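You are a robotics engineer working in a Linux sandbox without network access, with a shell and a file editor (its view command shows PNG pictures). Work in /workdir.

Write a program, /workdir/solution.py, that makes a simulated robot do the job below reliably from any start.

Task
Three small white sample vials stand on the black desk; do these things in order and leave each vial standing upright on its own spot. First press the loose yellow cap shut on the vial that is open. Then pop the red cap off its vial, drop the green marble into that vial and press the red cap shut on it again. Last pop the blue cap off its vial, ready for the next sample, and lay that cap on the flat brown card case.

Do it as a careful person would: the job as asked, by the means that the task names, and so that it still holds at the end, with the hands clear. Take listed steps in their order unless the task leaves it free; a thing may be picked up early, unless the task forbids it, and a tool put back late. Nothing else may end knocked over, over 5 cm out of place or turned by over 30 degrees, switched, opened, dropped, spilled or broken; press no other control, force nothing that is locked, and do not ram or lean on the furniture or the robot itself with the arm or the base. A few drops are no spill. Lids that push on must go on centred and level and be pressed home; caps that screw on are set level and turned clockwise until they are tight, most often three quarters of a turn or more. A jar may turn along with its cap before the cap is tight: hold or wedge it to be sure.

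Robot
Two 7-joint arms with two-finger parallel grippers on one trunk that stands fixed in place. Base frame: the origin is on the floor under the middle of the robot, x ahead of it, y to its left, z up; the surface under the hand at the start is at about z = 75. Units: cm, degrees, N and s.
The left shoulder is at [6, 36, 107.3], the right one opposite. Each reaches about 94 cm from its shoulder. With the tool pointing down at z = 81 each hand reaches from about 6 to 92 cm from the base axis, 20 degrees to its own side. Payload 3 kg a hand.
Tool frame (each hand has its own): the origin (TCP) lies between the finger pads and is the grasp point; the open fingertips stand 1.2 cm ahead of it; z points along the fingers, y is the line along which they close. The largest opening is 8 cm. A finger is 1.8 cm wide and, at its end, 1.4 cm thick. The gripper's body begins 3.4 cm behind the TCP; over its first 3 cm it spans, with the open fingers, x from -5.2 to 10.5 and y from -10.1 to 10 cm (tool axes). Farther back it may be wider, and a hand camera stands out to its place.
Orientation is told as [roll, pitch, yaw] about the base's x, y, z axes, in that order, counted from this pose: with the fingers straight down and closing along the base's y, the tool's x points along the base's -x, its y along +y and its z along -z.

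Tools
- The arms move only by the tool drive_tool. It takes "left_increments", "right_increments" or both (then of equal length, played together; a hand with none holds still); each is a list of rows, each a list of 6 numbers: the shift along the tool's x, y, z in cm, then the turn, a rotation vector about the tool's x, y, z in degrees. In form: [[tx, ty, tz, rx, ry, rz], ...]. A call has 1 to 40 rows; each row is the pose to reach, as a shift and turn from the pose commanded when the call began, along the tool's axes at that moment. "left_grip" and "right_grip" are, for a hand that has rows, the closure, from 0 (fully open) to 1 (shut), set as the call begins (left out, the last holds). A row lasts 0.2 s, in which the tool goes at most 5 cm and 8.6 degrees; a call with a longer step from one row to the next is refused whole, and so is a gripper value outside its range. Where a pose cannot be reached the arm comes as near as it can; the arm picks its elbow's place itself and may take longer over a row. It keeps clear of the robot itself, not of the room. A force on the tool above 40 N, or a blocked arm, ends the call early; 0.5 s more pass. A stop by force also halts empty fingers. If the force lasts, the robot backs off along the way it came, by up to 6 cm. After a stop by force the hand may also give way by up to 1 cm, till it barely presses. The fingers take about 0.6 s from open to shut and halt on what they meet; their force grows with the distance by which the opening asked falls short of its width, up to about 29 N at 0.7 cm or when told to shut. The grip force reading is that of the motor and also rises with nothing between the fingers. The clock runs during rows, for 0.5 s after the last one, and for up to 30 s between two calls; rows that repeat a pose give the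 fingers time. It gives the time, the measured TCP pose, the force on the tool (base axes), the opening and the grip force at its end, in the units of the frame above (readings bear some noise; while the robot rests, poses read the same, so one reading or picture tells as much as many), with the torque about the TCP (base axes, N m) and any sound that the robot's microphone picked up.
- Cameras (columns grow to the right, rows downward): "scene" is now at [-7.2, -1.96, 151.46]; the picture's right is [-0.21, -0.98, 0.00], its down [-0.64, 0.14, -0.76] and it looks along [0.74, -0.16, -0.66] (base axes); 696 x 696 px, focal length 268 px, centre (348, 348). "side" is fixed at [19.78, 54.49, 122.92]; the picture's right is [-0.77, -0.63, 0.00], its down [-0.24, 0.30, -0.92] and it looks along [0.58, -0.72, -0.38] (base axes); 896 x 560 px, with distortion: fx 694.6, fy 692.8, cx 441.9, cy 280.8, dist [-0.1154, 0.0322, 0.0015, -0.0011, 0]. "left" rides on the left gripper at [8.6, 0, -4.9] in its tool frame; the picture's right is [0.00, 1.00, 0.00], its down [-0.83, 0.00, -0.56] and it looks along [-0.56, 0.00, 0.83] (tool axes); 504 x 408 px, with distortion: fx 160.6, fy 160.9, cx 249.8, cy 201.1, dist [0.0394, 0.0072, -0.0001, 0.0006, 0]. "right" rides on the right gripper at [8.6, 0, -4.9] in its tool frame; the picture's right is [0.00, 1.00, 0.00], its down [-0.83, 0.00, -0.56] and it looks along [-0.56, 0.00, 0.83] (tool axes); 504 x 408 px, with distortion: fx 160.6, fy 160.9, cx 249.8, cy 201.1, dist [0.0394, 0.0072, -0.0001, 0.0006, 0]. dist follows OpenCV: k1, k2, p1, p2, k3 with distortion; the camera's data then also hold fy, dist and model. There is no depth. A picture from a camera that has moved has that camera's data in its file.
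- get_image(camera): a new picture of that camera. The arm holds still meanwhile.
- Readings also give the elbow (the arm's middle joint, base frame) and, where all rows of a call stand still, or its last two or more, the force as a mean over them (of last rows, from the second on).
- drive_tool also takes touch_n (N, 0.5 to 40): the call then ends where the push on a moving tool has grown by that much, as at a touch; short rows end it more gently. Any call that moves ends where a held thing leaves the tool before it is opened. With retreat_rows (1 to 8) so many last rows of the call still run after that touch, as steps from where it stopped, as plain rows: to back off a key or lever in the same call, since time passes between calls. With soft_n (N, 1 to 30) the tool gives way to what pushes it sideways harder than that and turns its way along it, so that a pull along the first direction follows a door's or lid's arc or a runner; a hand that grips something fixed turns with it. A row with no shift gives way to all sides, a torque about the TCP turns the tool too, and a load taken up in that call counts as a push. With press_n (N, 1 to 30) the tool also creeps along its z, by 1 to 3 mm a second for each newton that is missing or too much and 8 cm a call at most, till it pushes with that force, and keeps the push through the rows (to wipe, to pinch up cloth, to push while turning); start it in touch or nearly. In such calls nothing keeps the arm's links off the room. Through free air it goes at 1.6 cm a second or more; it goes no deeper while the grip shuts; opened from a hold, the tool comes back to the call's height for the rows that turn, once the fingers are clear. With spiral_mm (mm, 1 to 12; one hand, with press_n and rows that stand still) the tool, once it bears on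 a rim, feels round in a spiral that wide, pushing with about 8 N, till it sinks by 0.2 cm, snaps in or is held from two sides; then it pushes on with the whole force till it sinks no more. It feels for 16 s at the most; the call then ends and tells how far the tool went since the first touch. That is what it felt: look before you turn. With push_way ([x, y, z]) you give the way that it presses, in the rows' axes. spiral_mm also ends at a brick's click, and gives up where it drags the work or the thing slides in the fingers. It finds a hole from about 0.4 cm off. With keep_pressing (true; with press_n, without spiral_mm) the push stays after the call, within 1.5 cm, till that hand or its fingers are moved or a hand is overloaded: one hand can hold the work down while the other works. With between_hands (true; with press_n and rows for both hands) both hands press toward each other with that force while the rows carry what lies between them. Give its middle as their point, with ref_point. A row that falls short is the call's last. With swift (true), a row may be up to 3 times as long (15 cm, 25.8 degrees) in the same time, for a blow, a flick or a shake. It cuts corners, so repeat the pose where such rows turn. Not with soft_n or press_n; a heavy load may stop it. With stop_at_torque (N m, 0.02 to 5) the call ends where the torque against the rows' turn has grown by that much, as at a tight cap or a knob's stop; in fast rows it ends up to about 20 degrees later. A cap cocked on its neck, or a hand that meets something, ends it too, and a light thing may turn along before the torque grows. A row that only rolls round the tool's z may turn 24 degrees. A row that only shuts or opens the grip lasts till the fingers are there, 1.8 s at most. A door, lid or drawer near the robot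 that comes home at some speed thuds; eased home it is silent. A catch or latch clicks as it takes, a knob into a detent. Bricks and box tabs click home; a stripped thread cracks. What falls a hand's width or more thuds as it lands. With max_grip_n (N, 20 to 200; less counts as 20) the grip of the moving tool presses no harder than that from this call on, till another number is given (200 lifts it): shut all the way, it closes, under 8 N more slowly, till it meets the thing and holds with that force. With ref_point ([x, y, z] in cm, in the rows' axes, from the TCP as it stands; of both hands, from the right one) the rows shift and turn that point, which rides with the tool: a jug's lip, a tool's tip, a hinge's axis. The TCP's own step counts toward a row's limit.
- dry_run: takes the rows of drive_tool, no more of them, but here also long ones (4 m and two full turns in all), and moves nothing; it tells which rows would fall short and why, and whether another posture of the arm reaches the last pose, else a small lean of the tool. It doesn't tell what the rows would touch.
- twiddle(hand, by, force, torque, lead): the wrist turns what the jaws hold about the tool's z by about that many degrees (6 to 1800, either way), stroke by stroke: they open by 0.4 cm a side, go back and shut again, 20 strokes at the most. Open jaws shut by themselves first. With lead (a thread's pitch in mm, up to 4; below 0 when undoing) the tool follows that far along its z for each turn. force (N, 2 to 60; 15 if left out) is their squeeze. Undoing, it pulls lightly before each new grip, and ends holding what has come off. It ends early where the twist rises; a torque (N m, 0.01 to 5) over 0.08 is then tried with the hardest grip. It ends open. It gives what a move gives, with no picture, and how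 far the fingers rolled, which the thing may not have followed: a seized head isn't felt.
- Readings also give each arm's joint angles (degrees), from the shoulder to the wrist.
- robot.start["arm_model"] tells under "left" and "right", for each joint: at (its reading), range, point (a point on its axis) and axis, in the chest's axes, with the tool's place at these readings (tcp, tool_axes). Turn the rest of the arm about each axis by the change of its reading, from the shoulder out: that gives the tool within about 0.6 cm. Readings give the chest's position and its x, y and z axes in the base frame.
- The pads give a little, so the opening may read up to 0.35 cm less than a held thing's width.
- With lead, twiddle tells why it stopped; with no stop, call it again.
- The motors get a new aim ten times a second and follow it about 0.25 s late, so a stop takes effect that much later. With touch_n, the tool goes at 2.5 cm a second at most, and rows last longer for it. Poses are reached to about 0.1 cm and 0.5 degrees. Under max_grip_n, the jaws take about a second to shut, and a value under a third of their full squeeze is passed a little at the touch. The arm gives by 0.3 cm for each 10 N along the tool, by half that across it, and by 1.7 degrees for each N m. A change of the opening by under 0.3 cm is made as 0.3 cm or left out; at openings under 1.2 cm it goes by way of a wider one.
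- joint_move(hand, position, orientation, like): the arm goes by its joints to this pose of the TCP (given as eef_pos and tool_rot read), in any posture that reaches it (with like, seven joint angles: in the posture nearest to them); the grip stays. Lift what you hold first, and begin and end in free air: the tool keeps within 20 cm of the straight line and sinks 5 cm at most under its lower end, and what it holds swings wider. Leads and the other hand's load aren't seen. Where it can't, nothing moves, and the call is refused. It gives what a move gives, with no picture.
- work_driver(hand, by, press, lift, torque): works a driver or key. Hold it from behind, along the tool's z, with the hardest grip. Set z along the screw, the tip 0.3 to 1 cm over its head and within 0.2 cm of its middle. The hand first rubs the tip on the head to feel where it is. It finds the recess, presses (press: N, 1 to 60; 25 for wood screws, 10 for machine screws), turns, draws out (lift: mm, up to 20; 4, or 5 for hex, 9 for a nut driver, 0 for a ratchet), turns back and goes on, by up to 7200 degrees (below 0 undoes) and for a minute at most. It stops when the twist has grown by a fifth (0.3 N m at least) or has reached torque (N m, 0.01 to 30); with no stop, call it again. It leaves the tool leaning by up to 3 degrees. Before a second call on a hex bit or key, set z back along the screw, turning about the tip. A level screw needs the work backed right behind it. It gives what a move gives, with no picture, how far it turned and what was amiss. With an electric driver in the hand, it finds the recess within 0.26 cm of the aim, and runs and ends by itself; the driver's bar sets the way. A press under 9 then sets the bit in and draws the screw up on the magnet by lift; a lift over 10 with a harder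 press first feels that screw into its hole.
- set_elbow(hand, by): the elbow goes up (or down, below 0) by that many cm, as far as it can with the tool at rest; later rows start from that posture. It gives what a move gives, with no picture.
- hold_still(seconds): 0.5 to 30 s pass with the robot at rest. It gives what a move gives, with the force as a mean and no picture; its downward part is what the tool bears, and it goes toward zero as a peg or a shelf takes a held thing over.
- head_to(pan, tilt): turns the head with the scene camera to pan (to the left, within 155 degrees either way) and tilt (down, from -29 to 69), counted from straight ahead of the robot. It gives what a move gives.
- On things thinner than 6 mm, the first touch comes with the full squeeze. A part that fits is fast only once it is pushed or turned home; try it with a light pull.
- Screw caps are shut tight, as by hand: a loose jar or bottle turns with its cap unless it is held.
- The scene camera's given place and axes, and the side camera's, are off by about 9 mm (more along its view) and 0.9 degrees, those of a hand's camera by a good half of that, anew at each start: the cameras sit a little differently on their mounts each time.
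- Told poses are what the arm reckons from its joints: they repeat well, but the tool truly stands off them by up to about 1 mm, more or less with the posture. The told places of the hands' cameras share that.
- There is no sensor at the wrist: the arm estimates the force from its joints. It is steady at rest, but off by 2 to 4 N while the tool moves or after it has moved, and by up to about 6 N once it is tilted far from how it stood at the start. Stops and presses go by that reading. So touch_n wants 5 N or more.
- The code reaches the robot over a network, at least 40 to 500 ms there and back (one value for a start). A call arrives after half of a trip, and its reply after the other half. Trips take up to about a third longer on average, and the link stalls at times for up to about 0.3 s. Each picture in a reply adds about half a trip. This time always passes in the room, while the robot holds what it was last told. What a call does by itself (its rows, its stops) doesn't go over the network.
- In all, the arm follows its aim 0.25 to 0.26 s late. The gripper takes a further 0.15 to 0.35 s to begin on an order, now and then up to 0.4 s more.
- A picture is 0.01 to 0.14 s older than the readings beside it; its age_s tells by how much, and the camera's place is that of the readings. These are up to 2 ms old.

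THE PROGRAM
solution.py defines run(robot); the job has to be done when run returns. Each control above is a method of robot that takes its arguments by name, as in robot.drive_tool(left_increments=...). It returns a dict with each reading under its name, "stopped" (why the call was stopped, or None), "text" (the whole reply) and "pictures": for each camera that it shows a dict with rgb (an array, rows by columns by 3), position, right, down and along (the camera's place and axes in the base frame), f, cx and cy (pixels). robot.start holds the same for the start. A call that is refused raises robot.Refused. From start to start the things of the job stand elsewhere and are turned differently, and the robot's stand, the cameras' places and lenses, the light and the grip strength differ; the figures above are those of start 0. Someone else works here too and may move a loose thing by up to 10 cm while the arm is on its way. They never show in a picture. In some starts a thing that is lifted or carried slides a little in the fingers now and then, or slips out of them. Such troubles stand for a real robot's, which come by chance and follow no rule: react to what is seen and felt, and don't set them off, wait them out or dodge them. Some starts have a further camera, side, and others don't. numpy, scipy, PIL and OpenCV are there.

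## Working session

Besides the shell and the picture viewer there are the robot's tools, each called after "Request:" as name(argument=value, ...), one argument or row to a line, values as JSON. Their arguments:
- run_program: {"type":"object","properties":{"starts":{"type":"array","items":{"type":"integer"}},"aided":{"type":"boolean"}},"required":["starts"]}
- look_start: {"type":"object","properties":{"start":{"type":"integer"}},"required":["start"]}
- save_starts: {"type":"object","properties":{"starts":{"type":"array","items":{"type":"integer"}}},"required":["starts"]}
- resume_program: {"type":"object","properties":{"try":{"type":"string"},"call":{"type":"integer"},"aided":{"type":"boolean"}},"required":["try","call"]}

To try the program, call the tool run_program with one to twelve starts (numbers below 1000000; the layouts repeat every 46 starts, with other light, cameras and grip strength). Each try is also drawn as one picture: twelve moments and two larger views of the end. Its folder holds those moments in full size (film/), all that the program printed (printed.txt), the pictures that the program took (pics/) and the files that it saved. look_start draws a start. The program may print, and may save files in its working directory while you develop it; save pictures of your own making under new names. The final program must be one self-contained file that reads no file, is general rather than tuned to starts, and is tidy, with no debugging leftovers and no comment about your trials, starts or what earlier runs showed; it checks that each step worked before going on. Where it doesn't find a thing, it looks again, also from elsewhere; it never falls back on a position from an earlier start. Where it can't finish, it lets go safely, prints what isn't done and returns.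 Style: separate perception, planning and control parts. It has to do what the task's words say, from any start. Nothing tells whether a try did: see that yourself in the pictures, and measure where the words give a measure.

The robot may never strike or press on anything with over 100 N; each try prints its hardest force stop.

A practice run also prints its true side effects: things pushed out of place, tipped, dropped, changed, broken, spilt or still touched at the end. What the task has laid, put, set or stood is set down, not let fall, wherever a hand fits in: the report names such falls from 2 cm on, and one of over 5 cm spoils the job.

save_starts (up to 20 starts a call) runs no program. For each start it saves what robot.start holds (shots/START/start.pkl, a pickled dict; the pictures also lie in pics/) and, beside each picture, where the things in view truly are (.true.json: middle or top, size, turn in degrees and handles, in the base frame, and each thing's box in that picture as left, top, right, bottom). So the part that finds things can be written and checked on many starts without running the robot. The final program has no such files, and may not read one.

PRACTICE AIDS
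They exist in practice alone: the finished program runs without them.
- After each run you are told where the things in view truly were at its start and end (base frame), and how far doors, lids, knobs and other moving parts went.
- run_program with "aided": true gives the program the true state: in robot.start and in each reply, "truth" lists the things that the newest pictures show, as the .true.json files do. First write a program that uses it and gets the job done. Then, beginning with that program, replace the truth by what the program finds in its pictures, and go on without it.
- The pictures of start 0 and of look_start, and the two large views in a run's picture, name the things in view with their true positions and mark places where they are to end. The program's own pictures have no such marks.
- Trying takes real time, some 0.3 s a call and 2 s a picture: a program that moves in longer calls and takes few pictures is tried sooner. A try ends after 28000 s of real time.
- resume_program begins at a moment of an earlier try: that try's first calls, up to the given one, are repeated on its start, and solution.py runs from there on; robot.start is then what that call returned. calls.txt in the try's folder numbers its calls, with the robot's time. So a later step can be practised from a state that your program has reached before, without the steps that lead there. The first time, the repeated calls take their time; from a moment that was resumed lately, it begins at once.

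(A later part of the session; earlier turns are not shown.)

```bash
cd /workdir; cat src/p4_control.py src/p5_task.py
```

```text
# ======================================================================================
# Control
# ======================================================================================

class Driver:
    """Moves the arms, and keeps the latest readings and the pose that each hand was last told."""

    HOP = np.array([25.0, 25.0, 30.0, 30.0, 45.0, 45.0, 60.0])   # the most that each joint turns in one call
    MOST_ROWS = 40
    GUARD = 12.0        # a push of so many N ends a careful move
    MOST_FORCE = 31.0   # a cap is not pressed or pulled on from here

    def __init__(self, robot, arms):
        self.robot, self.arms, self.readings = robot, arms, robot.start
        self.postures, self.aims, self.sounds = {}, {}, []
        self.note(robot.start, {hand: self.pose(hand) for hand in HANDS})

    def note(self, readings, aims):
        self.readings = readings
        self.sounds += [line for line in readings["text"].splitlines() if line.startswith("heard")]
        self.postures.update({hand: np.array(readings[f"{hand}_joint angles"]) for hand in HANDS})
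        self.aims.update({hand: self.pose(hand) for hand in aims} if readings["stopped"] else aims)
        if readings["stopped"]:
            raise Setback(f"a move was cut short ({readings['stopped']})")

    def pose(self, hand):
        rotation = Rotation.from_euler("xyz", self.readings[f"{hand}_tool_rot"], degrees=True).as_matrix()
        return Pose(np.array(self.readings[f"{hand}_eef_pos"]), rotation @ TOOL_DOWN)

    def lag(self, hand):
        """The way from where the hand is to where it was told to be."""
        return self.aims[hand].position - self.pose(hand).position

    def width(self, hand):
        return self.readings[f"{hand}_width"]

    def lifting_force(self, hand):
        return self.readings[f"{hand}_ft_force"][2]

    def heard(self, sound):
        return any(sound in line for line in self.sounds)

    def order(self, control, aims, **arguments):
        try:
            readings = control(**arguments)
        except self.robot.Refused as refusal:
            raise Setback(f"a move was refused ({refusal})") from refusal
        self.note(readings, aims)

    def photograph(self, hand):
        return self.robot.get_image(camera=hand)["pictures"][hand]

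    def drive(self, paths, **options):
        """Take one or both hands through their lists of closely spaced poses."""
        for hand, path in paths.items():
            start = self.aims[hand]
            options[f"{hand}_increments"] = [
                np.append((pose.position - start.position) @ start.rotation, spin_between(start, pose)).tolist()
                for pose in path]
        self.order(self.robot.drive_tool, {hand: path[-1] for hand, path in paths.items()}, **options)

    def grip(self, hand, opening):
        if abs(opening - self.width(hand)) > 0.25:
            self.drive({hand: [self.aims[hand]] * 2}, **{f"{hand}_grip": 1 - opening / FULL_OPENING})

    def move(self, hand, *corners, step=1.5, **options):
        """Go in straight lines through the poses."""
        ends = zip([self.aims[hand], *corners], corners)
        path = [pose for start, end in ends for pose in between(start, end, step, 4.0)]
        for first in range(0, len(path), self.MOST_ROWS):
            self.drive({hand: path[first:first + self.MOST_ROWS]}, **options)

    def ease(self, hand, goal, may_touch=False):
        """Go straight to a pose, slowly and ready to stop at a touch."""
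        try:
            if np.linalg.norm(goal.position - self.aims[hand].position) > 0.05:
                self.move(hand, goal, step=0.45, touch_n=self.GUARD)
        except Setback:
            if not may_touch:
                raise
        if np.linalg.norm(self.lag(hand)) > 0.4 + 0.4 * may_touch or "leant on" in self.readings["text"]:
            raise Setback(f"the {hand} arm is hindered")

    def travel(self, goal, postures):
        """Go through free air to a stance, in hops short enough to stay on the planned way."""
        hand, hops = goal.hand, []
        for start, end in zip([self.postures[hand]] + postures, postures):
            count = int(np.ceil((np.abs(end - start) / self.HOP).max() - 0.05))
            hops += list(np.linspace(start, end, count + 1)[1:])
        stops = [(self.arms[hand].pose(joints), joints) for joints in hops[:-1]] + [(goal.pose, goal.joints)]
        for pose, joints in stops:
            self.hop(Stance(hand, pose, joints))

    def hop(self, stance):
        angles = Rotation.from_matrix(stance.pose.rotation @ TOOL_DOWN).as_euler("xyz", degrees=True)
        self.order(self.robot.joint_move, {stance.hand: stance.pose}, hand=stance.hand,
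                   position=stance.pose.position.tolist(), orientation=angles.tolist(), like=stance.joints.tolist())

    def glide(self, stances):
        """Go slowly through closely spaced stances, putting the elbow right whenever it has wandered."""
        hand = stances[0].hand
        for indices in np.array_split(np.arange(len(stances)), len(stances) // 16 + 1):
            self.drive({hand: [stances[index].pose for index in indices]})
            if np.abs(self.postures[hand] - stances[indices[-1]].joints).max() > 8:
                self.hop(stances[indices[-1]])

    def touch_down(self, hand):
        """Lower the hand until something stops it, and let it rest there; tells how far it sank."""
        start = self.aims[hand]
        for depth in np.arange(0.35, 2.5, 0.35):
            self.move(hand, shifted(start, -depth * UP))
            if self.lag(hand)[2] < -0.2:
                sunk = start.position[2] - self.pose(hand).position[2]
                self.move(hand, shifted(start, (0.08 - sunk) * UP))
                return sunk
        raise Setback(f"there is nothing under the {hand} hand")

    def strain(self, steps, sound, play):
        """Shift hands up or down step by step, each on its line, until the sound is heard; then let the force off.

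        It ends unheard at the greatest force, or when a hand has gone further than the play. Tells if it was heard.
        """
        starts = {hand: self.aims[hand] for hand in steps}
        idle = {hand: self.lifting_force(hand) for hand in steps}
        for _ in range(24):
            gone = {hand: self.pose(hand).position - starts[hand].position for hand in steps}
            if self.heard(sound) or any(abs(self.lifting_force(hand) - idle[hand]) > self.MOST_FORCE
                                        or abs(gone[hand][2]) > play for hand in steps):
                break
            self.drive({hand: [shifted(self.aims[hand], step * UP - 0.6 * gone[hand] * LEVEL)]
                        for hand, step in steps.items()})
        self.drive({hand: [shifted(start, (self.pose(hand).position - start.position) * UP)] * 2
                    for hand, start in starts.items()})
        return self.heard(sound)

    def press_until_snap(self, hand):
        return self.strain({hand: -0.2}, "snap", play=1.2)

    def pull_until_pop(self, holder, puller):
        """Draw the cap up while the holder keeps the vial down on the desk."""
        self.sounds.clear()
        return self.strain({holder: -0.16, puller: 0.16}, "pop", play=1.0)


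# ======================================================================================
# The job
# ======================================================================================

Step = namedtuple("Step", "words needs done action")


class Job:
    """The steps of the job, each checked and, after a setback, tried afresh."""

    ATTEMPTS = 6
    HIGH_LOOKS = [(110, 0, 33), (180, -15, 33), (260, 0, 33), (0, 30, 37)]    # swing, lean and height of each
    TALL_LOOKS = [(0, 15, 42), (90, 15, 42)]
    CLOSE_LOOKS = [(0, 30, 19), (180, 15, 19)]

    def __init__(self, robot):
        self.arms = {hand: Arm(robot.start, hand) for hand in HANDS}
        self.driver = Driver(robot, self.arms)
        self.eyes, self.first_pictures = Eyes(), robot.start["pictures"]
        self.scene, self.loads = self.eyes.scene, self.eyes.scene.loads
        self.planner = Planner(self.arms, self.scene, self.driver.postures)
        self.ways_out = {}     # for each hand in a tight place, in the order they went in, the poses to leave by
        self.laid = None       # the thing that was last set down on the card case
        self.inspected = False

    # ---- getting about ----

    def go(self, stance):
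        hand = stance.hand
        self.back_out(hand)
        stances = self.loads[hand] and self.planner.ferry(self.driver.aims[hand], stance, self.driver.width(hand))
        if stances:
            self.driver.glide(stances)
        else:
            self.driver.travel(stance, self.planner.route(stance, self.driver.width(hand)))

    def parked(self, hand):
        return np.linalg.norm(self.planner.parking(hand).pose.position - self.driver.aims[hand].position) < 2

    def park(self, hand):
        if not self.parked(hand):
            self.go(self.planner.parking(hand))

    def back_out(self, hand):
        """Leave a tight place the way the hand came."""
        if hand in self.ways_out:
            self.driver.move(hand, *reversed(self.ways_out.pop(hand)))

    # ---- looking ----

    def look(self, hand):
        """Update the scene from the hand's camera; tells what was seen."""
        picture = self.driver.photograph(hand)
        return self.eyes.digest(hand, self.driver.pose(hand), picture)

    def look_from(self, hand, target, view):
        """Look at a point of the desk from a view, if the hand can get there; tells what was seen."""
        try:
            stance = self.planner.viewpoint(hand, np.append(target[:2], self.scene.desk), *view)
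            self.park(other(hand))
            self.go(stance)
        except Setback as setback:
            print(f"A view is left out: {setback}.")
            return set()
        return self.look(hand)

    def overlook(self):
        """Look over the desk from high up, with both hands and from all round."""
        for hand, view in itertools.product(HANDS, self.HIGH_LOOKS):
            self.driver.grip(hand, FULL_OPENING)
            self.look_from(hand, self.scene.middle(), view)
        self.eyes.map_card()

    def survey(self):
        """Find the things, gauge the cameras and map what stands in the arms' way."""
        self.eyes.glance(self.first_pictures)
        self.overlook()
        self.eyes.map_monitor()
        self.eyes.map_tall_things()
        for view in self.TALL_LOOKS * bool(len(self.scene.tall)):
            target = self.scene.tall.mean(axis=0)
            self.look_from(min(HANDS, key=lambda hand: np.linalg.norm(self.arms[hand].shoulder - target)), target, view)
        self.eyes.map_tall_things()
        self.scene.homes = dict(self.scene.places)

    def find(self, name):
        """Make sure of a thing's place, looking from close by and then from all round if it has gone."""
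        for hand, view in itertools.product(sorted(HANDS, key=self.parked), self.CLOSE_LOOKS):
            if name not in self.scene.places and name != "card":
                self.look_from(hand, self.scene.last_places.get(name, self.scene.middle()), view)
        if name not in self.scene.places:
            self.eyes.album.clear()
            self.overlook()
        if name not in self.scene.places:
            raise Setback(f"the {name} is nowhere to be seen")

    def drift(self, hand, name, planned):
        """Look at a thing and tell how far it is from where it was planned for, which must be little."""
        if name not in self.look(hand):
            self.scene.forget(name)
            raise Setback(f"the {name} is not where it was")
        shift = self.scene.places[name] - planned
        if np.linalg.norm(shift) > 0.8:
            raise Setback(f"the {name} has moved")
        return shift

    # ---- handling ----

    def approach(self, grip, name, standoffs):
        """Bring the open fingers round a thing by way of the standoffs, looking at it before each stage."""
        hand, planned = grip.hand, self.scene.places[name]
        self.driver.grip(hand, opening_for(name))
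        self.go(self.planner.nearby(grip, standoffs[0]))
        for standoff in standoffs[1:] + [0.0, 0.0]:
            self.ways_out.setdefault(hand, []).append(self.driver.aims[hand])
            self.driver.ease(hand, shifted(grip.pose, self.drift(hand, name, planned) + standoff))

    def holds(self, hand, name):
        return abs(self.driver.width(hand) + 0.15 - 2 * shape_of(name).radius) < 0.2

    def clasp(self, hand, name):
        self.driver.grip(hand, 0.0)
        if not self.holds(hand, name):
            self.scene.forget(name)
            raise Setback(f"the fingers have no good hold of the {name}")

    def take_up(self, hand, name, pose):
        """Note that the thing that was gripped at this pose now rides with the hand."""
        centre = (self.scene.places[name] - pose.position) @ pose.rotation
        self.loads[hand] = Load(name, centre * [1, 0, 1], level_lean(lean_of(pose.rotation), self.scene.yaws.get(name)))
        self.scene.forget(name)
        self.ways_out[hand] = [shifted(pose, LIFT * UP)]

    def load_place(self, hand):
        return self.driver.aims[hand].position + self.driver.aims[hand].rotation @ self.loads[hand].centre

    def let_go(self, hand):
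        """Open the fingers and leave; tells what the hand's camera sees then."""
        name = self.loads[hand].name
        self.scene.last_places[name] = self.load_place(hand)
        self.driver.grip(hand, opening_for(name))
        self.loads[hand] = None
        self.back_out(hand)
        return self.look(hand)

    def pick(self, name, goals, level=False):
        """Lift a thing with the hand that suits it and the goals; tells which hand."""
        grip, axis = self.planner.pick(name, goals, level), self.scene.yaws.get(name)
        self.park(other(grip.hand))
        self.approach(grip, name, list(np.outer(DESCENT[:-1], UP)))
        if not same_axis(axis, self.scene.yaws.get(name)):
            raise Setback(f"the {name} does not lie as it seemed to")
        self.clasp(grip.hand, name)
        self.take_up(grip.hand, name, self.driver.pose(grip.hand))
        self.back_out(grip.hand)
        return grip.hand

    def carry(self, hand, target, plan, gap):
        """Bring the load down to a gap over the goal that plan chooses on the target thing, or till it touches."""
        planned = self.scene.places.get(target)
        stance, goal = plan()
        rotation = stance.pose.rotation
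        above, peek = delivery_detours(rotation)
        self.go(self.planner.nearby(stance, peek))
        if target:
            goal = goal + self.drift(hand, target, planned)
        down = resting_pose(self.loads[hand], goal, rotation)
        self.ways_out[hand] = [shifted(down, peek), shifted(down, above)]
        self.driver.move(hand, shifted(down, above), step=0.8)
        self.driver.sounds.clear()
        self.driver.ease(hand, shifted(down, 0.8 * UP))
        self.look(hand)
        self.driver.ease(hand, shifted(resting_pose(self.loads[hand], goal, rotation), gap * UP), may_touch=True)
        if not self.holds(hand, self.loads[hand].name):
            raise Setback(f"the {self.loads[hand].name} has slipped")

    def carry_to_vial(self, name, vial, gap):
        """Pick up a thing and hold it at a gap over the mouth of a vial; tells with which hand."""
        level = name != "marble"
        hand = self.pick(name, [self.scene.top(vial)], level)
        self.carry(hand, vial, lambda: self.planner.put(
            hand, self.loads[hand], self.scene.top(vial)[None], np.zeros(1), level), gap)
        return hand

    def set_down(self, hand, on_card=False):
        """Lay the load on the card case, or on a free spot of the desk nearby."""
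        spots = self.planner.card_spots() if on_card else self.planner.free_spots(self.driver.aims[hand].position)
        self.carry(hand, "card" if on_card else None, lambda: self.planner.put(hand, self.loads[hand], *spots), 0.05)
        if self.driver.touch_down(hand) > 0.7 * CARD_SIZE[2] and on_card:
            self.scene.forget("card")
        self.laid = self.loads[hand].name if on_card else None
        self.let_go(hand)

    def lay_flat(self, name):
        """Lay a cap down that stands on its edge."""
        self.set_down(self.pick(name, self.planner.free_spots(self.scene.places[name])[0][:3]))

    # ---- the steps ----

    def close_vial(self, colour):
        cap = f"{colour} cap"
        if cap in self.scene.yaws:
            return self.lay_flat(cap)
        hand = self.carry_to_vial(cap, f"{colour} vial", 0.4)
        if not self.driver.press_until_snap(hand):
            raise Setback(f"the {cap} did not snap shut")
        self.scene.seat_cap(colour)
        self.let_go(hand)

    def open_vial(self, colour, onto_card=False):
        vial, cap = f"{colour} vial", f"{colour} cap"
        hold, pull = self.planner.pop(colour)
        retreat = -BACK_OFF * ahead_of(hold.pose.rotation)
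        self.park(hold.hand)
        self.approach(pull, cap, list(np.outer(DESCENT[:-1], UP)))
        self.approach(hold, cap, [retreat + HOVER * UP, retreat])
        self.clasp(hold.hand, vial)
        self.clasp(pull.hand, cap)
        gripped = self.driver.pose(pull.hand)
        if not self.driver.pull_until_pop(hold.hand, pull.hand):
            raise Setback(f"the {cap} did not come off")
        self.scene.shut.remove(colour)
        self.take_up(pull.hand, cap, gripped)
        self.driver.grip(hold.hand, opening_for(vial))
        self.back_out(hold.hand)
        self.park(hold.hand)
        self.back_out(pull.hand)
        self.set_down(pull.hand, onto_card and self.reaches_card(pull.hand))

    def reaches_card(self, hand):
        """Whether the hand can lay its cap well inside the edges of the card case."""
        try:
            spot = self.planner.put(hand, self.loads[hand], *self.planner.card_spots())[1]
        except Setback:
            return False
        return self.scene.over_card(spot, SHAPES["cap"].radius + 0.3)

    def drop_marble(self):
        self.let_go(self.carry_to_vial("marble", "red vial", 0.1))

    def lay_on_card(self, name):
        if name in self.scene.yaws:
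            return self.lay_flat(name)
        spots, penalties = self.planner.card_spots()
        nearest = [min(spots, key=lambda spot: np.linalg.norm(spot - arm.shoulder)) for arm in self.arms.values()]
        self.set_down(self.pick(name, [spots[penalties.argmin()]] + nearest), on_card=True)

    def inspect(self):
        """See that each vial's cap or mouth shows where the top of that vial was at first."""
        unseen = {f"{colour} cap" if colour in self.scene.shut else f"{colour} vial" for colour in COLOURS}
        for hand, view in itertools.product(sorted(HANDS, key=self.parked), self.HIGH_LOOKS[::-1]):
            if unseen:
                unseen -= self.look_from(hand, self.scene.middle(), view)
        if unseen:
            raise Setback(f"not seen at the height of a standing vial: {', '.join(sorted(unseen))}")
        for vial in (f"{colour} vial" for colour in COLOURS):
            shift = np.linalg.norm(self.scene.places[vial] - self.scene.homes.get(vial, self.scene.places[vial]))
            if shift > shape_of(vial).radius:
                print(f"The {vial} stands {shift:.1f} cm from where it was at first.")
        self.inspected = True

    def steps(self):
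        scene = self.scene
        return [
            Step("find the things on the desk", [], lambda: bool(scene.homes), self.survey),
            Step("press the yellow cap shut", ["yellow cap", "yellow vial"],
                 lambda: "yellow" in scene.shut, lambda: self.close_vial("yellow")),
            Step("pop the red cap off", ["marble", "red cap"],
                 lambda: "red" not in scene.shut, lambda: self.open_vial("red")),
            Step("drop the marble into the red cap's vial", ["red vial", "red cap", "marble"],
                 lambda: scene.in_vial("marble", "red vial"), self.drop_marble),
            Step("press the red cap shut", ["red cap", "red vial"],
                 lambda: "red" in scene.shut, lambda: self.close_vial("red")),
            Step("pop the blue cap off", ["blue cap"],
                 lambda: "blue" not in scene.shut, lambda: self.open_vial("blue", onto_card=True)),
            Step("lay the blue cap on the card case", ["card", "blue cap"],
                 lambda: self.laid == "blue cap" and scene.on_card("blue cap"), lambda: self.lay_on_card("blue cap")),
            Step("see that the vials stand upright", [], lambda: self.inspected, self.inspect),
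            Step("take the hands clear", [], lambda: all(map(self.parked, HANDS)), self.park_both),
        ]

    def park_both(self):
        for hand in HANDS:
            self.park(hand)

    # ---- setbacks ----

    def recover(self):
        """After a setback: let go of what is not carried, leave the tight places and put down what is."""
        for hand in reversed(list(self.ways_out)):
            self.free_fingers(hand)
            self.back_out(hand)
        for hand in HANDS:
            self.free_fingers(hand)
            if self.loads[hand]:
                self.park(other(hand))
                self.set_down(hand)
            elif not self.parked(hand):
                self.look(hand)

    def free_fingers(self, hand):
        if self.loads[hand] and self.driver.width(hand) < 0.5:
            self.scene.last_places[self.loads[hand].name] = self.load_place(hand)
            self.loads[hand] = None
        if not self.loads[hand] and self.driver.width(hand) < 3.4:
            self.driver.grip(hand, opening_for("vial"))

    @staticmethod
    def attempt(action):
        """Run an action; a setback is reported, not raised."""
        try:
            action()
            return True
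        except Setback as setback:
            print(f"Setback: {setback}.")
            return False

    def perform(self, step):
        if self.ways_out or any(self.loads.values()):
            self.recover()
        for name in step.needs:
            self.find(name)
        if not step.done():
            step.action()

    def achieve(self, step):
        for _ in range(self.ATTEMPTS):
            if not step.done() and not self.attempt(lambda: self.perform(step)):
                self.planner.shunned += self.driver.aims.values()
                any(self.attempt(self.recover) for _ in range(3))
        return step.done()

    def run(self):
        steps = self.steps()
        for index, step in enumerate(steps):
            if not self.achieve(step):
                self.attempt(self.park_both)
                print("Not done: " + "; ".join(left.words for left in steps[index:-1] or [step]) + ".")
                return
        print("The job is done.")


def run(robot):
    Job(robot).run()
```

```bash
cd /workdir; cat src/p2_percept.py
```

```text
Sighting = namedtuple("Sighting", "source told ray height")    # the ray is in the camera's frame
Merits = namedtuple("Merits", "seen measured found")           # the least for a thing in its place, and elsewhere


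class Eyes:
    """Keeps the scene up to date from the pictures, and gauges from them how the cameras sit on their mounts."""

    MOUNT_SPREADS = {"left": 0.5, "right": 0.5, "scene": 0.9}    # in cm and in degrees
    MERITS = {"cap": Merits(0.25, 0.55, 0.75), "marble": Merits(0.3, 0.5, 0.8),
              "vial": Merits(0.3, 0.35, 0.7), "card": Merits(0.35, 0.66, 0.66)}
    SCREEN_MERIT = 0.58
    CLOSE = 20.0      # the latest sighting from within this distance counts alone
    RANGE = 30.0      # how far from the middle of the things one is looked for

    def __init__(self):
        self.scene = Scene()
        self.mounts = {source: np.zeros(6) for source in self.MOUNT_SPREADS}
        self.landmarks = []    # every track that a coloured thing has had
        self.album = []        # the latest pictures, each with the name of its camera

    def glance(self, pictures):
        """Get a first idea of where the things are, from the pictures of the start."""
        self.album = [(source, pictures[source]) for source in self.mounts if source in pictures]
        for view in self.views():
            if view.source in HANDS or not self.scene.places:
                self.absorb(view)

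    def digest(self, hand, pose, picture):
        """Take in a picture from a hand at a pose; tells the names of the things seen."""
        self.album.append((hand, picture))
        seen = self.absorb(View(hand, picture, self.mounts[hand]))
        if self.scene.loads[hand]:
            self.gauge_load(View(hand, picture, self.mounts[hand]), pose)
        return seen

    def views(self, sources=tuple(MOUNT_SPREADS)):
        return [View(source, picture, self.mounts[source]) for source, picture in self.album if source in sources]

    # ---- finding the things ----

    def absorb(self, view):
        scene = self.scene
        held = [load.name for load in scene.loads.values() if load]
        seen = {name for name in [*scene.open_vials(), *HUES] if name not in held and self.note(view, name)}
        self.calibrate()
        for name, track in scene.tracks.items():
            points, weights = self.track_points(track, self.mounts)
            close = np.linalg.norm(points[-1] - track[-1].told.position) < self.CLOSE
            scene.places[name] = points[-1] if close else np.average(points, axis=0, weights=weights ** 2)
        for colour in scene.shut:
            if f"{colour} cap" in scene.places:
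                drop = (SHAPES["cap"].height + SHAPES["vial"].height) / 2
                scene.expect(f"{colour} vial", scene.places[f"{colour} cap"] - UP * drop)
        return seen | {"card"} if self.shows_card(view) else seen

    def shows_card(self, view):
        places, yaws = self.scene.places, self.scene.yaws
        return "card" in places and card_merit(view, places["card"], yaws["card"]) > self.MERITS["card"].seen

    def findings(self, view, name):
        scene = self.scene
        if name in HUES:
            return self.coloured_findings(view, name)
        searches = [(scene.middle(), self.RANGE)] if scene.places else []
        if name in scene.places:
            searches.append((scene.places[name], scene.leeway))
        return [find_rim(view, np.append(around[:2], scene.desk + SHAPES["vial"].height), reach)
                for around, reach in searches]

    def coloured_findings(self, view, name):
        """Findings of a cap or the marble on each thing that it could rest on."""
        scene, shape, outline = self.scene, shape_of(name), OUTLINES[name.split()[-1]]
        vials = scene.open_vials()
        vial_top = scene.desk + SHAPES["vial"].height
        if name.split()[0] in scene.shut:
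            return find_coloured(view, name, [(vial_top + shape.height / 2, outline, None)])
        findings = []
        if name == "marble":
            findings += [Finding(scene.places[vial] - 0.8 * UP, 1.0) for vial in vials
                         if vial in scene.tracks and scene.tracks[vial][-1].told is view.told
                         and green_inside(view, scene.top(vial))]
        stands = [(shape.height / 2, outline, None)]
        if name != "marble" and scene.may_be_on_edge(name):
            stands += [(shape.radius, outline @ (turn([0, 0, yaw]) @ turn([0, 90, 0])).T, yaw)
                       for yaw in np.arange(0.0, 180.0, 12.0)]
        supports = [(scene.desk, lambda point: not scene.over_card(point)),
                    (scene.desk + CARD_SIZE[2], scene.over_card),
                    (vial_top, lambda point: any(scene.over_vial(point, vial) for vial in vials))]
        for level, bears in supports:
            rests = [(level + rise, points, yaw) for rise, points, yaw in stands]
            findings += [finding for finding in find_coloured(view, name, rests) if bears(finding.centre)]
        return findings

    def note(self, view, name):
        """Add the most credible finding of a thing to its track, or begin a new one; tells if the thing was seen."""
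        scene, merits = self.scene, self.MERITS[name.split()[-1]]
        options, glimpsed = [], False
        for finding in self.findings(view, name):
            stays = name in scene.places and np.linalg.norm(finding.centre - scene.places[name]) < scene.leeway
            glimpsed |= stays and finding.merit > merits.seen
            credit = finding.merit - (merits.measured if stays else merits.found)
            if credit > 0 and (not scene.places or np.linalg.norm(finding.centre - scene.middle()) < 1.5 * self.RANGE):
                options.append((credit - 0.1 * (finding.yaw is not None), stays, finding))
        if not options:
            return glimpsed
        _, stays, finding = max(options, key=lambda option: option[0])
        if not stays or name not in scene.tracks:
            scene.tracks[name] = []
            if name in HUES:
                self.landmarks.append(scene.tracks[name])
        ray = (finding.centre - view.camera.position) @ view.camera.rotation
        scene.tracks[name].append(Sighting(view.source, view.told, ray, finding.centre[2]))
        scene.places[name] = finding.centre
        scene.yaws.pop(name, None)
        if finding.yaw is not None:
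            scene.yaws[name] = finding.yaw
        return True

    def gauge_load(self, view, pose):
        """Measure where the thing that the hand holds sits; if it slides, it does so along the fingers."""
        load = self.scene.loads[view.source]
        expected = pose.position + pose.rotation @ load.centre
        tilt = Rotation.from_rotvec((lean_of(pose.rotation) - load.lean) * -pose.rotation[:, 1], degrees=True)
        rest = (expected[2], tilt.apply(OUTLINES[load.name.split()[-1]]), None)
        findings = [finding for finding in find_coloured(view, load.name, [rest])
                    if finding.merit > 0.5 and np.linalg.norm(finding.centre - expected) < 2.0]
        if findings:
            eye = (view.camera.position - pose.position) @ pose.rotation
            ray = (max(findings, key=lambda finding: finding.merit).centre - view.camera.position) @ pose.rotation
            self.scene.loads[view.source] = load._replace(centre=eye + ray * (load.centre[0] - eye[0]) / ray[0])

    # ---- gauging the cameras ----

    @staticmethod
    def track_points(track, mounts):
        """Where each sighting puts the thing, and the inverse of how far off that may be."""
        turns = {source: turn(mount[3:]) for source, mount in mounts.items()}
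        origins = np.array([told.position + told.rotation @ mounts[source][:3] for source, told, _, _ in track])
        rays = np.array([told.rotation @ turns[source] @ ray for source, told, ray, _ in track])
        points = hit_plane(origins, rays, np.array([sighting.height for sighting in track]))
        return points, 1 / (0.04 + 0.002 * np.sum(rays ** 2, axis=1) / np.abs(rays[:, 2]))

    def calibrate(self):
        """Find the mounts' errors under which the sightings of each resting thing agree best."""
        spreads = np.repeat(list(self.MOUNT_SPREADS.values()), 6)

        def disagreement(values):
            mounts, parts = dict(zip(self.mounts, values.reshape(-1, 6))), [values / spreads]
            for track in self.landmarks:
                if len(track) > 1:
                    points, weights = self.track_points(track, mounts)
                    parts.append((points - np.average(points, axis=0, weights=weights ** 2))[:, :2].T * weights)
            return np.concatenate(parts, axis=None)

        fit = least_squares(disagreement, np.concatenate(list(self.mounts.values())), loss="soft_l1", max_nfev=20)
        self.mounts = dict(zip(self.mounts, fit.x.reshape(-1, 6)))

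    # ---- what takes many pictures to find ----

    def map_card(self):
        finding = find_card(self.views(HANDS), self.scene.middle() + UP * CARD_SIZE[2] / 2, self.RANGE)
        self.scene.forget("card")
        if finding.merit > self.MERITS["card"].found:
            self.scene.places["card"], self.scene.yaws["card"] = finding.centre, finding.yaw

    def map_monitor(self):
        finding = find_screen(self.views(HANDS), self.scene.middle() + UP * SCREEN_RISE, 1.3 * self.RANGE)
        if finding.merit > self.SCREEN_MERIT:
            axes, half = turn([0, 0, finding.yaw]), MONITOR_SIZE / 2
            centre = finding.centre + axes @ [-half[0], 0.0, half[2] - SCREEN_RISE]
            self.scene.furniture = [Box(centre, half + [0.0, 2.0, 0.0], axes)]

    def map_tall_things(self):
        self.scene.tall = carve_tablet(self.views(), self.scene.middle(), self.scene.UNMAPPED_HEIGHT)
```

```bash
cd /workdir; cat mock.py; cat mocks.sh; cat src/p2_stub.py; cat build.sh; cat srch.py | head -60
```

```text
"""offline mock robot: python mock.py module start... ; checks clearances against true furniture"""
import sys, pickle, importlib, numpy as np, os, time
from scipy.spatial.transform import Rotation as Rot
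from tab import things
import srch
S=importlib.import_module(sys.argv[1])
class Refused(Exception): pass
class Mock:
    Refused=Refused
    def __init__(s,n,rng=None):
        st=pickle.load(open(f'/workdir/shots/{n}/start.pkl','rb')); T=things(n)
        tab=[t for t in T if t['name']=='tablet'][0]; s.tab=tab; off=np.array(tab['centre'][:2])-[50.1,-26.8]; o=np.r_[off,0]
        s.big,s.desk=srch.env(off)
        s.p={'red vial':np.array([75,9.9,77])+o,'blue vial':np.array([67.5,1.8,77])+o,'yellow vial':np.array([66.5,-8.5,77])+o,'yellow cap':np.array([75,-8.5,75.45])+o}
        for c in('red','blue'): s.p[c+' cap']=s.p[c+' vial']+[0,0,2.45]
        s.p['marble']=np.array([t for t in T if t['name']=='marble'][0]['centre']); card=[t for t in T if t['name']=='card case'][0]; s.card=np.array(card['centre']); s.yaw=card['yaw']
        if rng is not None:
            u=np.array([.7071,.7071,0]); v=np.array([.7071,-.7071,0])
            def spot(r,z):
                while True:
                    p=np.array([rng.uniform(62,92),rng.uniform(-20,22),z]); q=p-o
                    if not(41.2+r+2<q@v<64 and q@u<78-r): continue
                    if min(np.hypot(p[0]-6,p[1]-y) for y in(36,-36))>89: continue
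                    if min(np.linalg.norm((p-c)[:2]) for c in s.p.values())>r+2.5 and np.linalg.norm((p-tab['centre'])[:2])>19+r: return p
            s.p.pop('marble'); s.card=spot(5.5,75.6); s.yaw=rng.uniform(-180,180)
            while True:
                m=spot(1,75.8)
                if np.linalg.norm(m-s.card)>7.5: break
            s.p['marble']=m
        s.arms={h:S.Arm(st,h) for h in S.HANDS}; s.q={h:np.array(st[h+'_joint angles']) for h in S.HANDS}
        s.cmd={h:s.arms[h].pose(s.q[h]) for h in S.HANDS}; s.act=dict(s.cmd); s.w={h:8. for h in S.HANDS}; s.held={h:None for h in S.HANDS}
        s.shut={'red','blue'}; s.t=0; s.F={h:0 for h in S.HANDS}; s.sound=''; s.worst={}; s.notes=[]
        s.start=dict(st,**s.reply()); s.start['pictures']=dict(truth=s.truth()); s.shell=S.box_edges(S.hand_boxes(4.),1.2); s.palm=S.box_edges(S.PALM,1.2)
    def truth(s):
        return [dict(name='marble' if n=='marble' else 'sample vial' if 'vial' in n else 'sample vial lid',centre=list(p)) for n,p in s.p.items()]+[dict(name='card case',centre=list(s.card),yaw=s.yaw),s.tab]
    def reply(s):
        r=dict(stopped=None,text=s.sound,t=round(s.t,1)); s.sound=''
        for h in S.HANDS:
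            r.update({h+'_eef_pos':s.act[h].position.round(2).tolist(),h+'_tool_rot':Rot.from_matrix(s.act[h].rotation@S.TOOL_DOWN).as_euler('xyz',degrees=True).tolist(),h+'_width':s.w[h],h+'_ft_force':[0,0,round(s.F[h],1)],h+'_grip_force':0,h+'_joint angles':s.q[h].tolist()})
        return r
    def check(s,h,Q):
        import inspect
        a=s.arms[h]; P=a.forward(Q)[0]; L=a.links(Q); H=s.shell@P.rotation.transpose(0,2,1)+P.position[:,None]
        where=[f.function for f in inspect.stack() if f.function in('survey','close_vial','open_vial','drop_marble','lay_on_card','park','recover','set_down','go','inspect','find')]
        for n,B in(('tablet',s.big[:2]),('helmet',s.big[2:3]),('monitor',s.big[3:])):
            f=(lambda X:np.linalg.norm(X-B[0][0]+[0,0,5.4],axis=-1)-12.2) if n=='helmet' else (lambda X:srch.sdf(B,X))
            g=min(f(H).min(),(f(L)-a.LINK_RADII).min())
            if g<s.worst.get(n,[99])[0]: s.worst[n]=(round(float(g),1),h[0],'/'.join(where[::-1]),round(s.t,1))
    def exact(s,h,pose,q):
        a=s.arms[h]; tool,pts,ax=a.forward(q); e=np.r_[pose.position-tool.position[0],20*Rot.from_matrix(pose.rotation@tool.rotation[0].T).as_rotvec()]
        J=np.hstack([np.cross(ax[0],tool.position[0]-pts[0]),20*ax[0]]).T
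        return np.clip(q+np.degrees(J.T@np.linalg.solve(J@J.T+.3*np.eye(6),e)),a.low,a.high),[np.linalg.norm(e)]
    def carry(s,h):
        if s.held[h]: n,c=s.held[h]; s.p[n]=s.act[h].position+s.act[h].rotation@c
    def joint_move(s,hand,position,orientation,like):
        pose=S.Pose(np.array(position),Rot.from_euler('xyz',orientation,degrees=True).as_matrix()@S.TOOL_DOWN)
        q=np.array(like)[None]
        for _ in range(4): q,miss=s.exact(hand,pose,q)
        if miss[0]>0.3: raise Refused(f'unreachable {miss}')
        s.check(hand,np.linspace(s.q[hand],q[0],8)); s.t+=1+np.abs(q[0]-s.q[hand]).max()/40; s.q[hand]=q[0]; s.cmd[hand]=s.act[hand]=pose; s.carry(hand); return s.reply()
    def drive_tool(s,**k):
        for h in S.HANDS:
            if h+'_increments' not in k: continue
            rows=np.array(k[h+'_increments']); assert len(rows)<=40; c=s.cmd[h]; c0=c.rotation; s.t+=.5+.2*len(rows); Q=[]
            for r in rows:
                pose=S.Pose(c.position+c.rotation@r[:3],c.rotation@S.turn(r[3:]))
                q,miss=s.arms[h].refine(S.Pose(pose.position[None],pose.rotation[None]),s.q[h][None],4); s.q[h]=q[0]; Q.append(q[0])
            if miss[0]>0.2: s.notes.append(f'miss {miss[0]:.1f}')
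            s.check(h,np.array(Q)); s.cmd[h]=s.act[h]=pose; s.F[h]=0
            if h+'_grip' in k:
                w=8*(1-k[h+'_grip']); s.w[h]=w
                if w<0.1:
                    n=min(s.p,key=lambda n:np.linalg.norm(s.p[n]-pose.position+[0,0,.9]))
                    if np.linalg.norm(s.p[n]-pose.position)<1.5: s.w[h]=2*S.shape_of(n).radius-.15; s.held[h]=(n,(s.p[n]-pose.position)@pose.rotation) if 'vial' not in n else None
                elif s.held[h]:
                    n=s.held[h][0]; s.held[h]=None
                    if n=='marble' and np.linalg.norm((s.p[n]-s.p['red vial'])[:2])<.4: s.p[n]=s.p['red vial']-[0,0,.8]
            if s.held[h] and 'cap' in s.held[h][0]:
                n,c=s.held[h]; col=n.split()[0]; d=pose.position+pose.rotation@c-s.p[col+' vial']-[0,0,2.45]
                if np.linalg.norm(d[:2])<.4 and (d[2]<0 or col in s.shut):
                    s.F[h]=-20*d[2]; s.act[h]=S.shifted(pose,[0,0,-d[2]])
                    if col in s.shut and d[2]>.8: s.shut.remove(col); s.sound='heard: pop'; s.F[h]=0; s.act[h]=pose
                    elif col not in s.shut and d[2]<-.9: s.shut.add(col); s.sound='heard: snap'
            if s.held[h] and 'cap' in s.held[h][0]:
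                c=s.act[h].position+s.act[h].rotation@s.held[h][1]; on=all(np.abs((c-s.card)@S.turn([0,0,s.yaw]))[:2]<[3.3,4.5]); lean=S.lean_of(pose.rotation)
                low=min(c[2]-.45,pose.position[2]-S.tip_drop(lean))-75-1.2*on
                if low<0: s.act[h]=S.shifted(pose,[0,0,-low])
            s.carry(h)
        return s.reply()
    def get_image(s,camera): s.t+=.2; return dict(text='',stopped=None,pictures={camera:dict(truth=s.truth())})
if __name__=='__main__':
    os.makedirs(f'/tmp/mock{os.getpid()}',exist_ok=True)
    for a in sys.argv[2:]:
        n=int(a); os.chdir('/workdir'); m=Mock(n%30,np.random.default_rng(n) if n>=100 else None); os.chdir(f'/tmp/mock{os.getpid()}')
        print('---',n,'marble',m.p['marble'].round(1),'card',m.card.round(1))
        S.run(m); print('   ',m.worst,m.notes,flush=True)
        print('    cap on card',((m.p['blue cap']-m.card)@S.turn([0,0,m.yaw])).round(1))
#!/bin/bash
cd /workdir; ./build.sh stub sol_stub.py; a=(); b=(); i=0
for n in "$@"; do if (( i++ % 2 )); then b+=($n); else a+=($n); fi; done
export OMP_NUM_THREADS=1 OPENBLAS_NUM_THREADS=1
python mock.py sol_stub "${a[@]}" > /tmp/m1 2>&1 &  python mock.py sol_stub "${b[@]}" > /tmp/m2 2>&1; wait; cat /tmp/m1 /tmp/m2 | uniq -c | cut -c7- | grep -v "job is done"
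class Eyes:
    """DEV: truth instead of pictures."""
    def __init__(self):
        self.scene, self.tablet, self.log = Scene(), None, []
        self.album = []; self.lids = None; self.lastp = {}

    def take(self, truth, skip=None):
        seen = set(); sc = self.scene; got = {}
        lids = [np.array(t['centre']) for t in truth if t['name'] == 'sample vial lid']
        vials = [np.array(t['centre']) for t in truth if t['name'] == 'sample vial']
        if not self.lastp:
            lids.sort(key=lambda c: c[1]); vials.sort(key=lambda c: c[1])
            for c, v in zip(('yellow', 'blue', 'red'), vials): self.lastp[c + ' vial'] = v
            for l in lids:
                c = 'yellow' if l[2] < 77 else min(('red', 'blue'), key=lambda c: np.linalg.norm(self.lastp[c + ' vial'] - l))
                self.lastp[c + ' cap'] = l
            assert len(self.lastp) == 6
        from scipy.optimize import linear_sum_assignment
        for kind, L in (('vial', vials), ('cap', lids)):
            if not L: continue
            C = np.array([[np.linalg.norm(self.lastp[f'{c} {kind}'] - l) ** .5 for c in COLOURS] for l in L])
            for i, j in zip(*linear_sum_assignment(C)): got[f'{COLOURS[j]} {kind}'] = L[i]
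        for t in truth:
            if t['name'] == 'marble': got['marble'] = np.array(t['centre'])
            if t['name'] == 'card case': got['card'] = np.array(t['centre']); sc.yaws['card'] = t['yaw']
            if t['name'] == 'tablet' and self.tablet is None: self.tablet = np.array(t['centre'])
        self.lastp.update(got)
        for n, c in got.items():
            if n in skip: continue
            sc.places[n] = c; seen.add(n)
        return seen, got

    def glance(self, pictures):
        self.held = {}
        self.take(pictures['truth'], ())

    def digest(self, hand, pose, r):
        load = self.scene.loads[hand]
        if load: self.lastp[load.name] = pose.position + pose.rotation @ load.centre
        seen, got = self.take(r['truth'], [l.name for l in self.scene.loads.values() if l])
        if load and load.name in got: self.scene.loads[hand] = load._replace(centre=(got[load.name] - pose.position) @ pose.rotation)
        return seen

    def map_card(self): pass

    def map_monitor(self):
        o = self.tablet - [50.1, -26.8, 85.1]; A = turn([0, 0, 133])
        self.scene.furniture = [Box(np.array([88.7, -21.6, 75 + 23.25]) + o * LEVEL + A @ [-.3, 0, 0], np.array([3, 35, 23.25]), A)]

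    def map_tall_things(self):
        o = self.tablet - [50.1, -26.8, 85.1]; w = np.array([.515, .857, 0]); n = np.array([.857, -.515, 0]); t = np.radians(22)
        up = UP * np.cos(t) + n * np.sin(t); c = np.array([50.1, -26.8, 85.3]) + o - 0.5 * n
        self.scene.tall = np.array([c + a * w + b * up + k * n for a in np.linspace(-12.9, 12.9, 14) for b in np.linspace(-9.8, 9.8, 10) for k in (-.6, .6)])
#!/bin/bash
# build.sh [stub|dev|final] [out]
cd /workdir/src; out=../${2:-solution.py}
case $1 in
 stub) cat p0_head.py p1_body.py p2_scene.py p2_stub.py p3_plan.py p4_control.py p5_task.py trace.py > $out;;
 dev) cat p0_head.py p1_body.py p2_vision.py p2_scene.py p2_percept.py p3_plan.py p4_control.py p5_task.py trace.py > $out;;
 faults) cat p0_head.py p1_body.py p2_vision.py p2_scene.py p2_percept.py p3_plan.py p4_control.py p5_task.py trace.py faults.py > $out;;
 final) cat p0_head.py p1_body.py p2_vision.py p2_scene.py p2_percept.py p3_plan.py p4_control.py p5_task.py > $out;;
esac
import pickle, numpy as np, itertools, sys
from base import *
np.set_printoptions(suppress=True,precision=1,linewidth=200)
def box(c,h,ang=0):
    return (np.array(c,float),np.array(h,float),Rot.from_euler('y',ang,degrees=True).as_matrix())
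HAND=[box([0,0,-5.0],[2.0,10.1,1.6]),box([0,0,-7.5],[2.55,10.1,1.2]),box([0,0,-9.9],[3.1,10.1,1.3]),box([-4.0,0,-6.75],[1.2,2.2,1.85]),box([9.5,0,-7.2],[1.3,1.4,1.35],-34),box([5.4,0,-8.7],[3.3,.6,.6],-22),box([0,0,-14],[4.4,4.4,3]),box([0,0,-13.2],[3,9.5,2.2])]
def pts(boxes,d=0.9):
    out=[]
    for c,h,R in boxes:
        g=[np.linspace(-a,a,max(2,int(2*a/d)+2)) for a in h]
        P=np.array(list(itertools.product(*g))); e=(np.abs(np.abs(P)-h)<1e-6).sum(1)>=2
        out.append(P[e]@R.T+c)
    return np.vstack(out)
def sdf(boxes,P):
    best=1e9
    for c,h,R in boxes:
        q=np.abs((P-c)@R)-h
        best=np.minimum(best,np.linalg.norm(np.maximum(q,0),axis=-1)+np.minimum(q.max(-1),0))
    return best
HP=pts(HAND)
def hh(p1,R1,p2,R2):
    return min(sdf(HAND,(HP@R2.T+p2-p1)@R1).min(),sdf(HAND,(HP@R1.T+p1-p2)@R2).min())
def bfk(k,Q):
    N=len(Q); R=np.tile(np.eye(3),(N,1,1)); t=np.zeros((N,3)); P=[];A=[]
    for i in range(7):
        Ri=Rot.from_rotvec(np.radians(Q[:,i:i+1]-k.at[i])*k.a[i]).as_matrix()
        P.append(R@k.p[i]+t); A.append(R@k.a[i]); t=t+np.einsum('nij,nj->ni',R,k.p[i]-Ri@k.p[i]); R=R@Ri
    return R@k.tcp+t,R@k.R,np.stack(P,1),np.stack(A,1)
def bik(k,p,R):
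    N=len(p); best=None
    for q7 in(-150,-45,60):
        Q=np.tile([0,30,0,90,0,70,q7],(N,1)).astype(float)
        for it in range(70):
            pf,Rf,P,A=bfk(k,Q); e=np.c_[p-pf,20*Rot.from_matrix(R@Rf.transpose(0,2,1)).as_rotvec()]; en=np.linalg.norm(e,axis=1)
            J=np.concatenate([np.cross(A,pf[:,None]-P),20*A],2).transpose(0,2,1)
            g=np.zeros((N,7)); 
            if it<55: g[:,2]=-0.3*np.radians(Q[:,2])
            dq=np.degrees(g+np.einsum('nij,ni->nj',J,np.linalg.solve(J@J.transpose(0,2,1)+(1+en)[:,None,None]*np.eye(6),(e-np.einsum('nij,nj->ni',J,g))[...,None])[...,0]))
            dq*=np.minimum(1,20/np.abs(dq).max(1))[:,None]; Q=np.clip(Q+dq,k.rng[:,0]+5,k.rng[:,1]-5)
        if best is None: best=[Q,en]
        else:
            m=en<best[1]-0.02; best[0][m]=Q[m]; best[1][m]=en[m]
    return best
def armsph(k,Q,s):
    p,R,P,A=bfk(k,Q); z=R[:,:,2]; W=P[:,4]; C=p-20.7*z
    f=A[:,4]*np.sign((A[:,4]*(W-P[:,3])).sum(1))[:,None]; n=A[:,5]*s
    L=[(W,5.2),(W+8*n,5),(W-22*f,6.2),(W-30*f,6.2),(W-38*f,6.2),(W-16*f+5*n,4.5),(W-9*f+9*n,3.5),(C,4.8),(C-4*z,4.6),((W+C)/2,4.8)]
    return np.stack([a for a,b in L],1),np.array([b for a,b in L]),np.linalg.norm(W-P[:,0],axis=1)
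s=pickle.load(open("/workdir/"+'shots/0/start.pkl','rb'))
K={h:Kin(s['arm_model'][h],np.array([0,0,107.3])) for h in('left','right')}
def env(off):
    o=np.array([*off,0]); w=np.array([.515,.857,0]); n=np.array([.857,-.515,0]); u=np.array([.7071,.7071,0]); v=np.array([.7071,-.7071,0]); z=np.array([0,0,1.])
    t=np.radians(22); up=z*np.cos(t)+n*np.sin(t)
    tab=[(np.array([50.1,-26.8,85.3])+o-0.5*n,np.array([13.4,1.6,10.3]),np.column_stack([w,np.cross(up,w),up])),(np.array([50.1,-26.8,79])+o,np.array([8,7,4]),np.column_stack([w,-n,z]))]
    big=tab+[(np.array([89.4,40,81.7])+o,np.array([10,11.5,6.8]),np.column_stack([u,-v,z])),(np.array([88.7,-21.6,103])+o,np.array([33,2.7,19]),Rz(43))]
    desk=[(50*u+(41.2+30)*v+o+z*73,np.array([70,30,2]),np.column_stack([u,-v,z])),(u*(80+25)+20*v+o+z*73,np.array([25,30,2]),np.column_stack([u,-v,z]))]
    return big,desk
if __name__=='__main__':
  cands=[(az,al,top) for az in range(-180,180,10) for top in(0,1) for al in (0,10,20,28,35,42,50,58,65,72,80)]
  Rs=np.array([lean(*c) for c in cands]); al=np.radians([c[1] for c in cands]); az=np.radians([c[0] for c in cands]); D=np.c_[np.cos(az),np.sin(az),0*az]
```

```bash
cd /workdir; ls runs/021_start35 runs/021_start35/pics runs/021_start32; cat runs/021_start35/printed.txt; cat runs/021_start32/printed.txt; ls shots/35 shots/35/pics
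```

```text
runs/021_start32:
calls.txt
film
film.png
pics
printed.txt
solution.py

runs/021_start35:
calls.txt
film
film.png
pics
printed.txt
solution.py

runs/021_start35/pics:
000_left.json
000_left.png
000_right.json
000_right.png
000_scene.json
000_scene.png
000_side.json
000_side.png
005_left.json
005_left.png
008_left.json
008_left.png
012_left.json
012_left.png
018_left.json
018_left.png
023_left.json
023_left.png
027_left.json
027_left.png
036_left.json
036_left.png
039_left.json
039_left.png
041_left.json
041_left.png
046_left.json
046_left.png
049_left.json
049_left.png
062_left.json
062_left.png
063_left.json
063_left.png
064_left.json
064_left.png
066_left.json
066_left.png
067_left.json
067_left.png
068_left.json
068_left.png
070_left.json
070_left.png
A view is left out: no way to move the right hand.
A view is left out: no way to move the right hand.
A view is left out: no way to move the right hand.
A view is left out: no way to move the right hand.
Setback: no way to get both hands to the red vial.
Setback: no way to get both hands to the red vial.
Setback: no way to get both hands to the red vial.
Setback: no way to get both hands to the red vial.
Setback: no way to get both hands to the red vial.
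Setback: no way to get both hands to the red vial.
Not done: pop the red cap off; drop the marble into the red cap's vial; press the red cap shut; pop the blue cap off; lay the blue cap on the card case; see that the vials stand upright.
Setback: a move was cut short (stopped in row 3 (right hand): the held thing left the tool; the commanded pose is now the measured one).
Setback: the red cap did not snap shut.
Setback: the red cap did not snap shut.
Setback: the red cap did not snap shut.
Setback: the red cap did not snap shut.
Setback: the red cap did not snap shut.
Setback: the red cap did not snap shut.
Setback: a move was cut short (stopped in row 5 (right hand): the held thing left the tool; the commanded pose is now the measured one).
Not done: press the red cap shut; pop the blue cap off; lay the blue cap on the card case; see that the vials stand upright.
shots/35:
pics
start.pkl

shots/35/pics:
000_left.json
000_left.png
000_left.true.json
000_right.json
000_right.png
000_right.true.json
000_scene.json
000_scene.png
000_scene.true.json
000_side.json
000_side.png
000_side.true.json
```

```bash
cd /workdir; cat sheet.py; cat runs/021_start32/calls.txt | awk 'NR>=110 && NR<=200' | cut -c1-140; ls runs/021_start32/pics | grep png | tr '\n' ' '
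```

```text
import sys, cv2, numpy as np, glob, os
# sheet.py out cols scale files... (hand pics cropped if CROP=x0,y0,x1,y1)
out,cols,s=sys.argv[1],int(sys.argv[2]),float(sys.argv[3]); ims=[]
for f in sys.argv[4:]:
    im=cv2.imread(f)
    if os.environ.get('CROP'): x0,y0,x1,y1=map(int,os.environ['CROP'].split(',')); im=im[y0:y1,x0:x1]
    im=cv2.resize(im,None,fx=s,fy=s,interpolation=cv2.INTER_CUBIC if s>1 else cv2.INTER_AREA)
    g=float(os.environ.get('GAMMA',1)); im=(255*(im/255.)**g).astype(np.uint8)
    if ims: im=cv2.resize(im,ims[0].shape[1::-1])
    cv2.putText(im,os.path.basename(f)[:-4],(3,14),0,.5,(0,255,255)); ims.append(im)
while len(ims)%cols: ims.append(ims[0]*0)
cv2.imwrite(out,np.vstack([np.hstack(ims[i:i+cols]) for i in range(0,len(ims),cols)]))
110 174.9 s drive_tool
111 183.0 s drive_tool
112 184.2 s drive_tool
113 185.8 s drive_tool
114 187.5 s drive_tool
115 187.7 s get_image
116 195.3 s joint_move
117 196.9 s joint_move
118 198.7 s joint_move
119 200.4 s joint_move
120 201.8 s drive_tool
121 204.3 s joint_move
122 206.3 s joint_move
123 208.2 s joint_move
124 210.1 s joint_move
125 211.5 s joint_move
126 211.7 s get_image
127 214.8 s drive_tool
128 215.0 s get_image
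129 217.0 s drive_tool
130 217.1 s get_image
131 218.9 s drive_tool
132 219.9 s drive_tool
133 223.7 s drive_tool
134 224.6 s joint_move
135 227.5 s drive_tool
136 228.9 s joint_move
137 229.0 s get_image
138 231.0 s drive_tool
139 232.5 s drive_tool
140 232.6 s get_image
141 234.0 s drive_tool
142 235.4 s drive_tool
143 237.2 s drive_tool
144 237.4 s get_image
145 241.9 s drive_tool
146 243.4 s joint_move
147 245.3 s joint_move
148 247.2 s joint_move
149 249.1 s joint_move
150 250.4 s joint_move
151 250.5 s get_image
152 253.7 s drive_tool
153 253.9 s get_image
154 255.9 s drive_tool
155 256.1 s get_image
156 258.4 s drive_tool
157 259.4 s drive_tool
158 263.3 s drive_tool
159 263.5 s get_image
160 265.4 s drive_tool
161 266.9 s drive_tool
162 267.1 s get_image
163 268.2 s drive_tool
164 269.1 s drive_tool
165 269.9 s drive_tool
166 270.8 s drive_tool
167 271.7 s drive_tool
168 272.5 s drive_tool
169 273.4 s drive_tool
170 274.3 s drive_tool
171 275.1 s drive_tool
172 276.0 s drive_tool
173 276.9 s drive_tool
174 277.7 s drive_tool
175 278.6 s drive_tool
176 279.6 s drive_tool
177 281.3 s drive_tool
178 293.0 s drive_tool
179 294.7 s drive_tool
180 296.1 s drive_tool
181 296.3 s get_image
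182 297.6 s drive_tool
183 298.5 s drive_tool
184 299.3 s drive_tool
185 300.8 s drive_tool
186 302.4 s drive_tool
187 302.6 s get_image
188 307.8 s joint_move
189 309.3 s joint_move
190 310.9 s joint_move
191 312.4 s joint_move
192 314.0 s joint_move
193 316.0 s joint_move
194 317.6 s joint_move
195 319.9 s joint_move
196 322.2 s joint_move
197 322.3 s get_image
198 325.6 s drive_tool
199 325.7 s get_image
200 327.8 s drive_tool
000_left.png 000_right.png 000_scene.png 000_side.png 008_left.png 012_left.png 016_left.png 024_left.png 031_right.png 035_right.png 039_right.png 043_right.png 047_right.png 056_right.png 068_left.png 070_left.png 073_left.png 078_left.png 081_left.png 096_left.png 107_right.png 110_right.png 112_right.png 117_left.png 119_left.png 121_left.png 141_right.png 154_left.png 156_left.png 158_left.png 166_left.png 170_left.png 174_left.png 182_left.png 184_left.png 186_left.png 191_left.png 194_left.png 215_left.png 221_left.png 232_right.png 235_right.png 237_right.png 241_right.png 244_right.png 268_right.png 275_right.png 285_left.png 287_left.png 289_left.png 293_left.png 297_left.png 318_left.png 324_left.png 326_left.png 328_left.png 330_left.png 335_left.png 338_left.png 357_left.png 363_left.png 374_right.png 376_right.png 378_right.png 383_right.png 386_right.png 408_right.png 415_right.png 417_right.png 419_right.png 421_right.png 428_right.png 431_right.png 453_right.png 
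```

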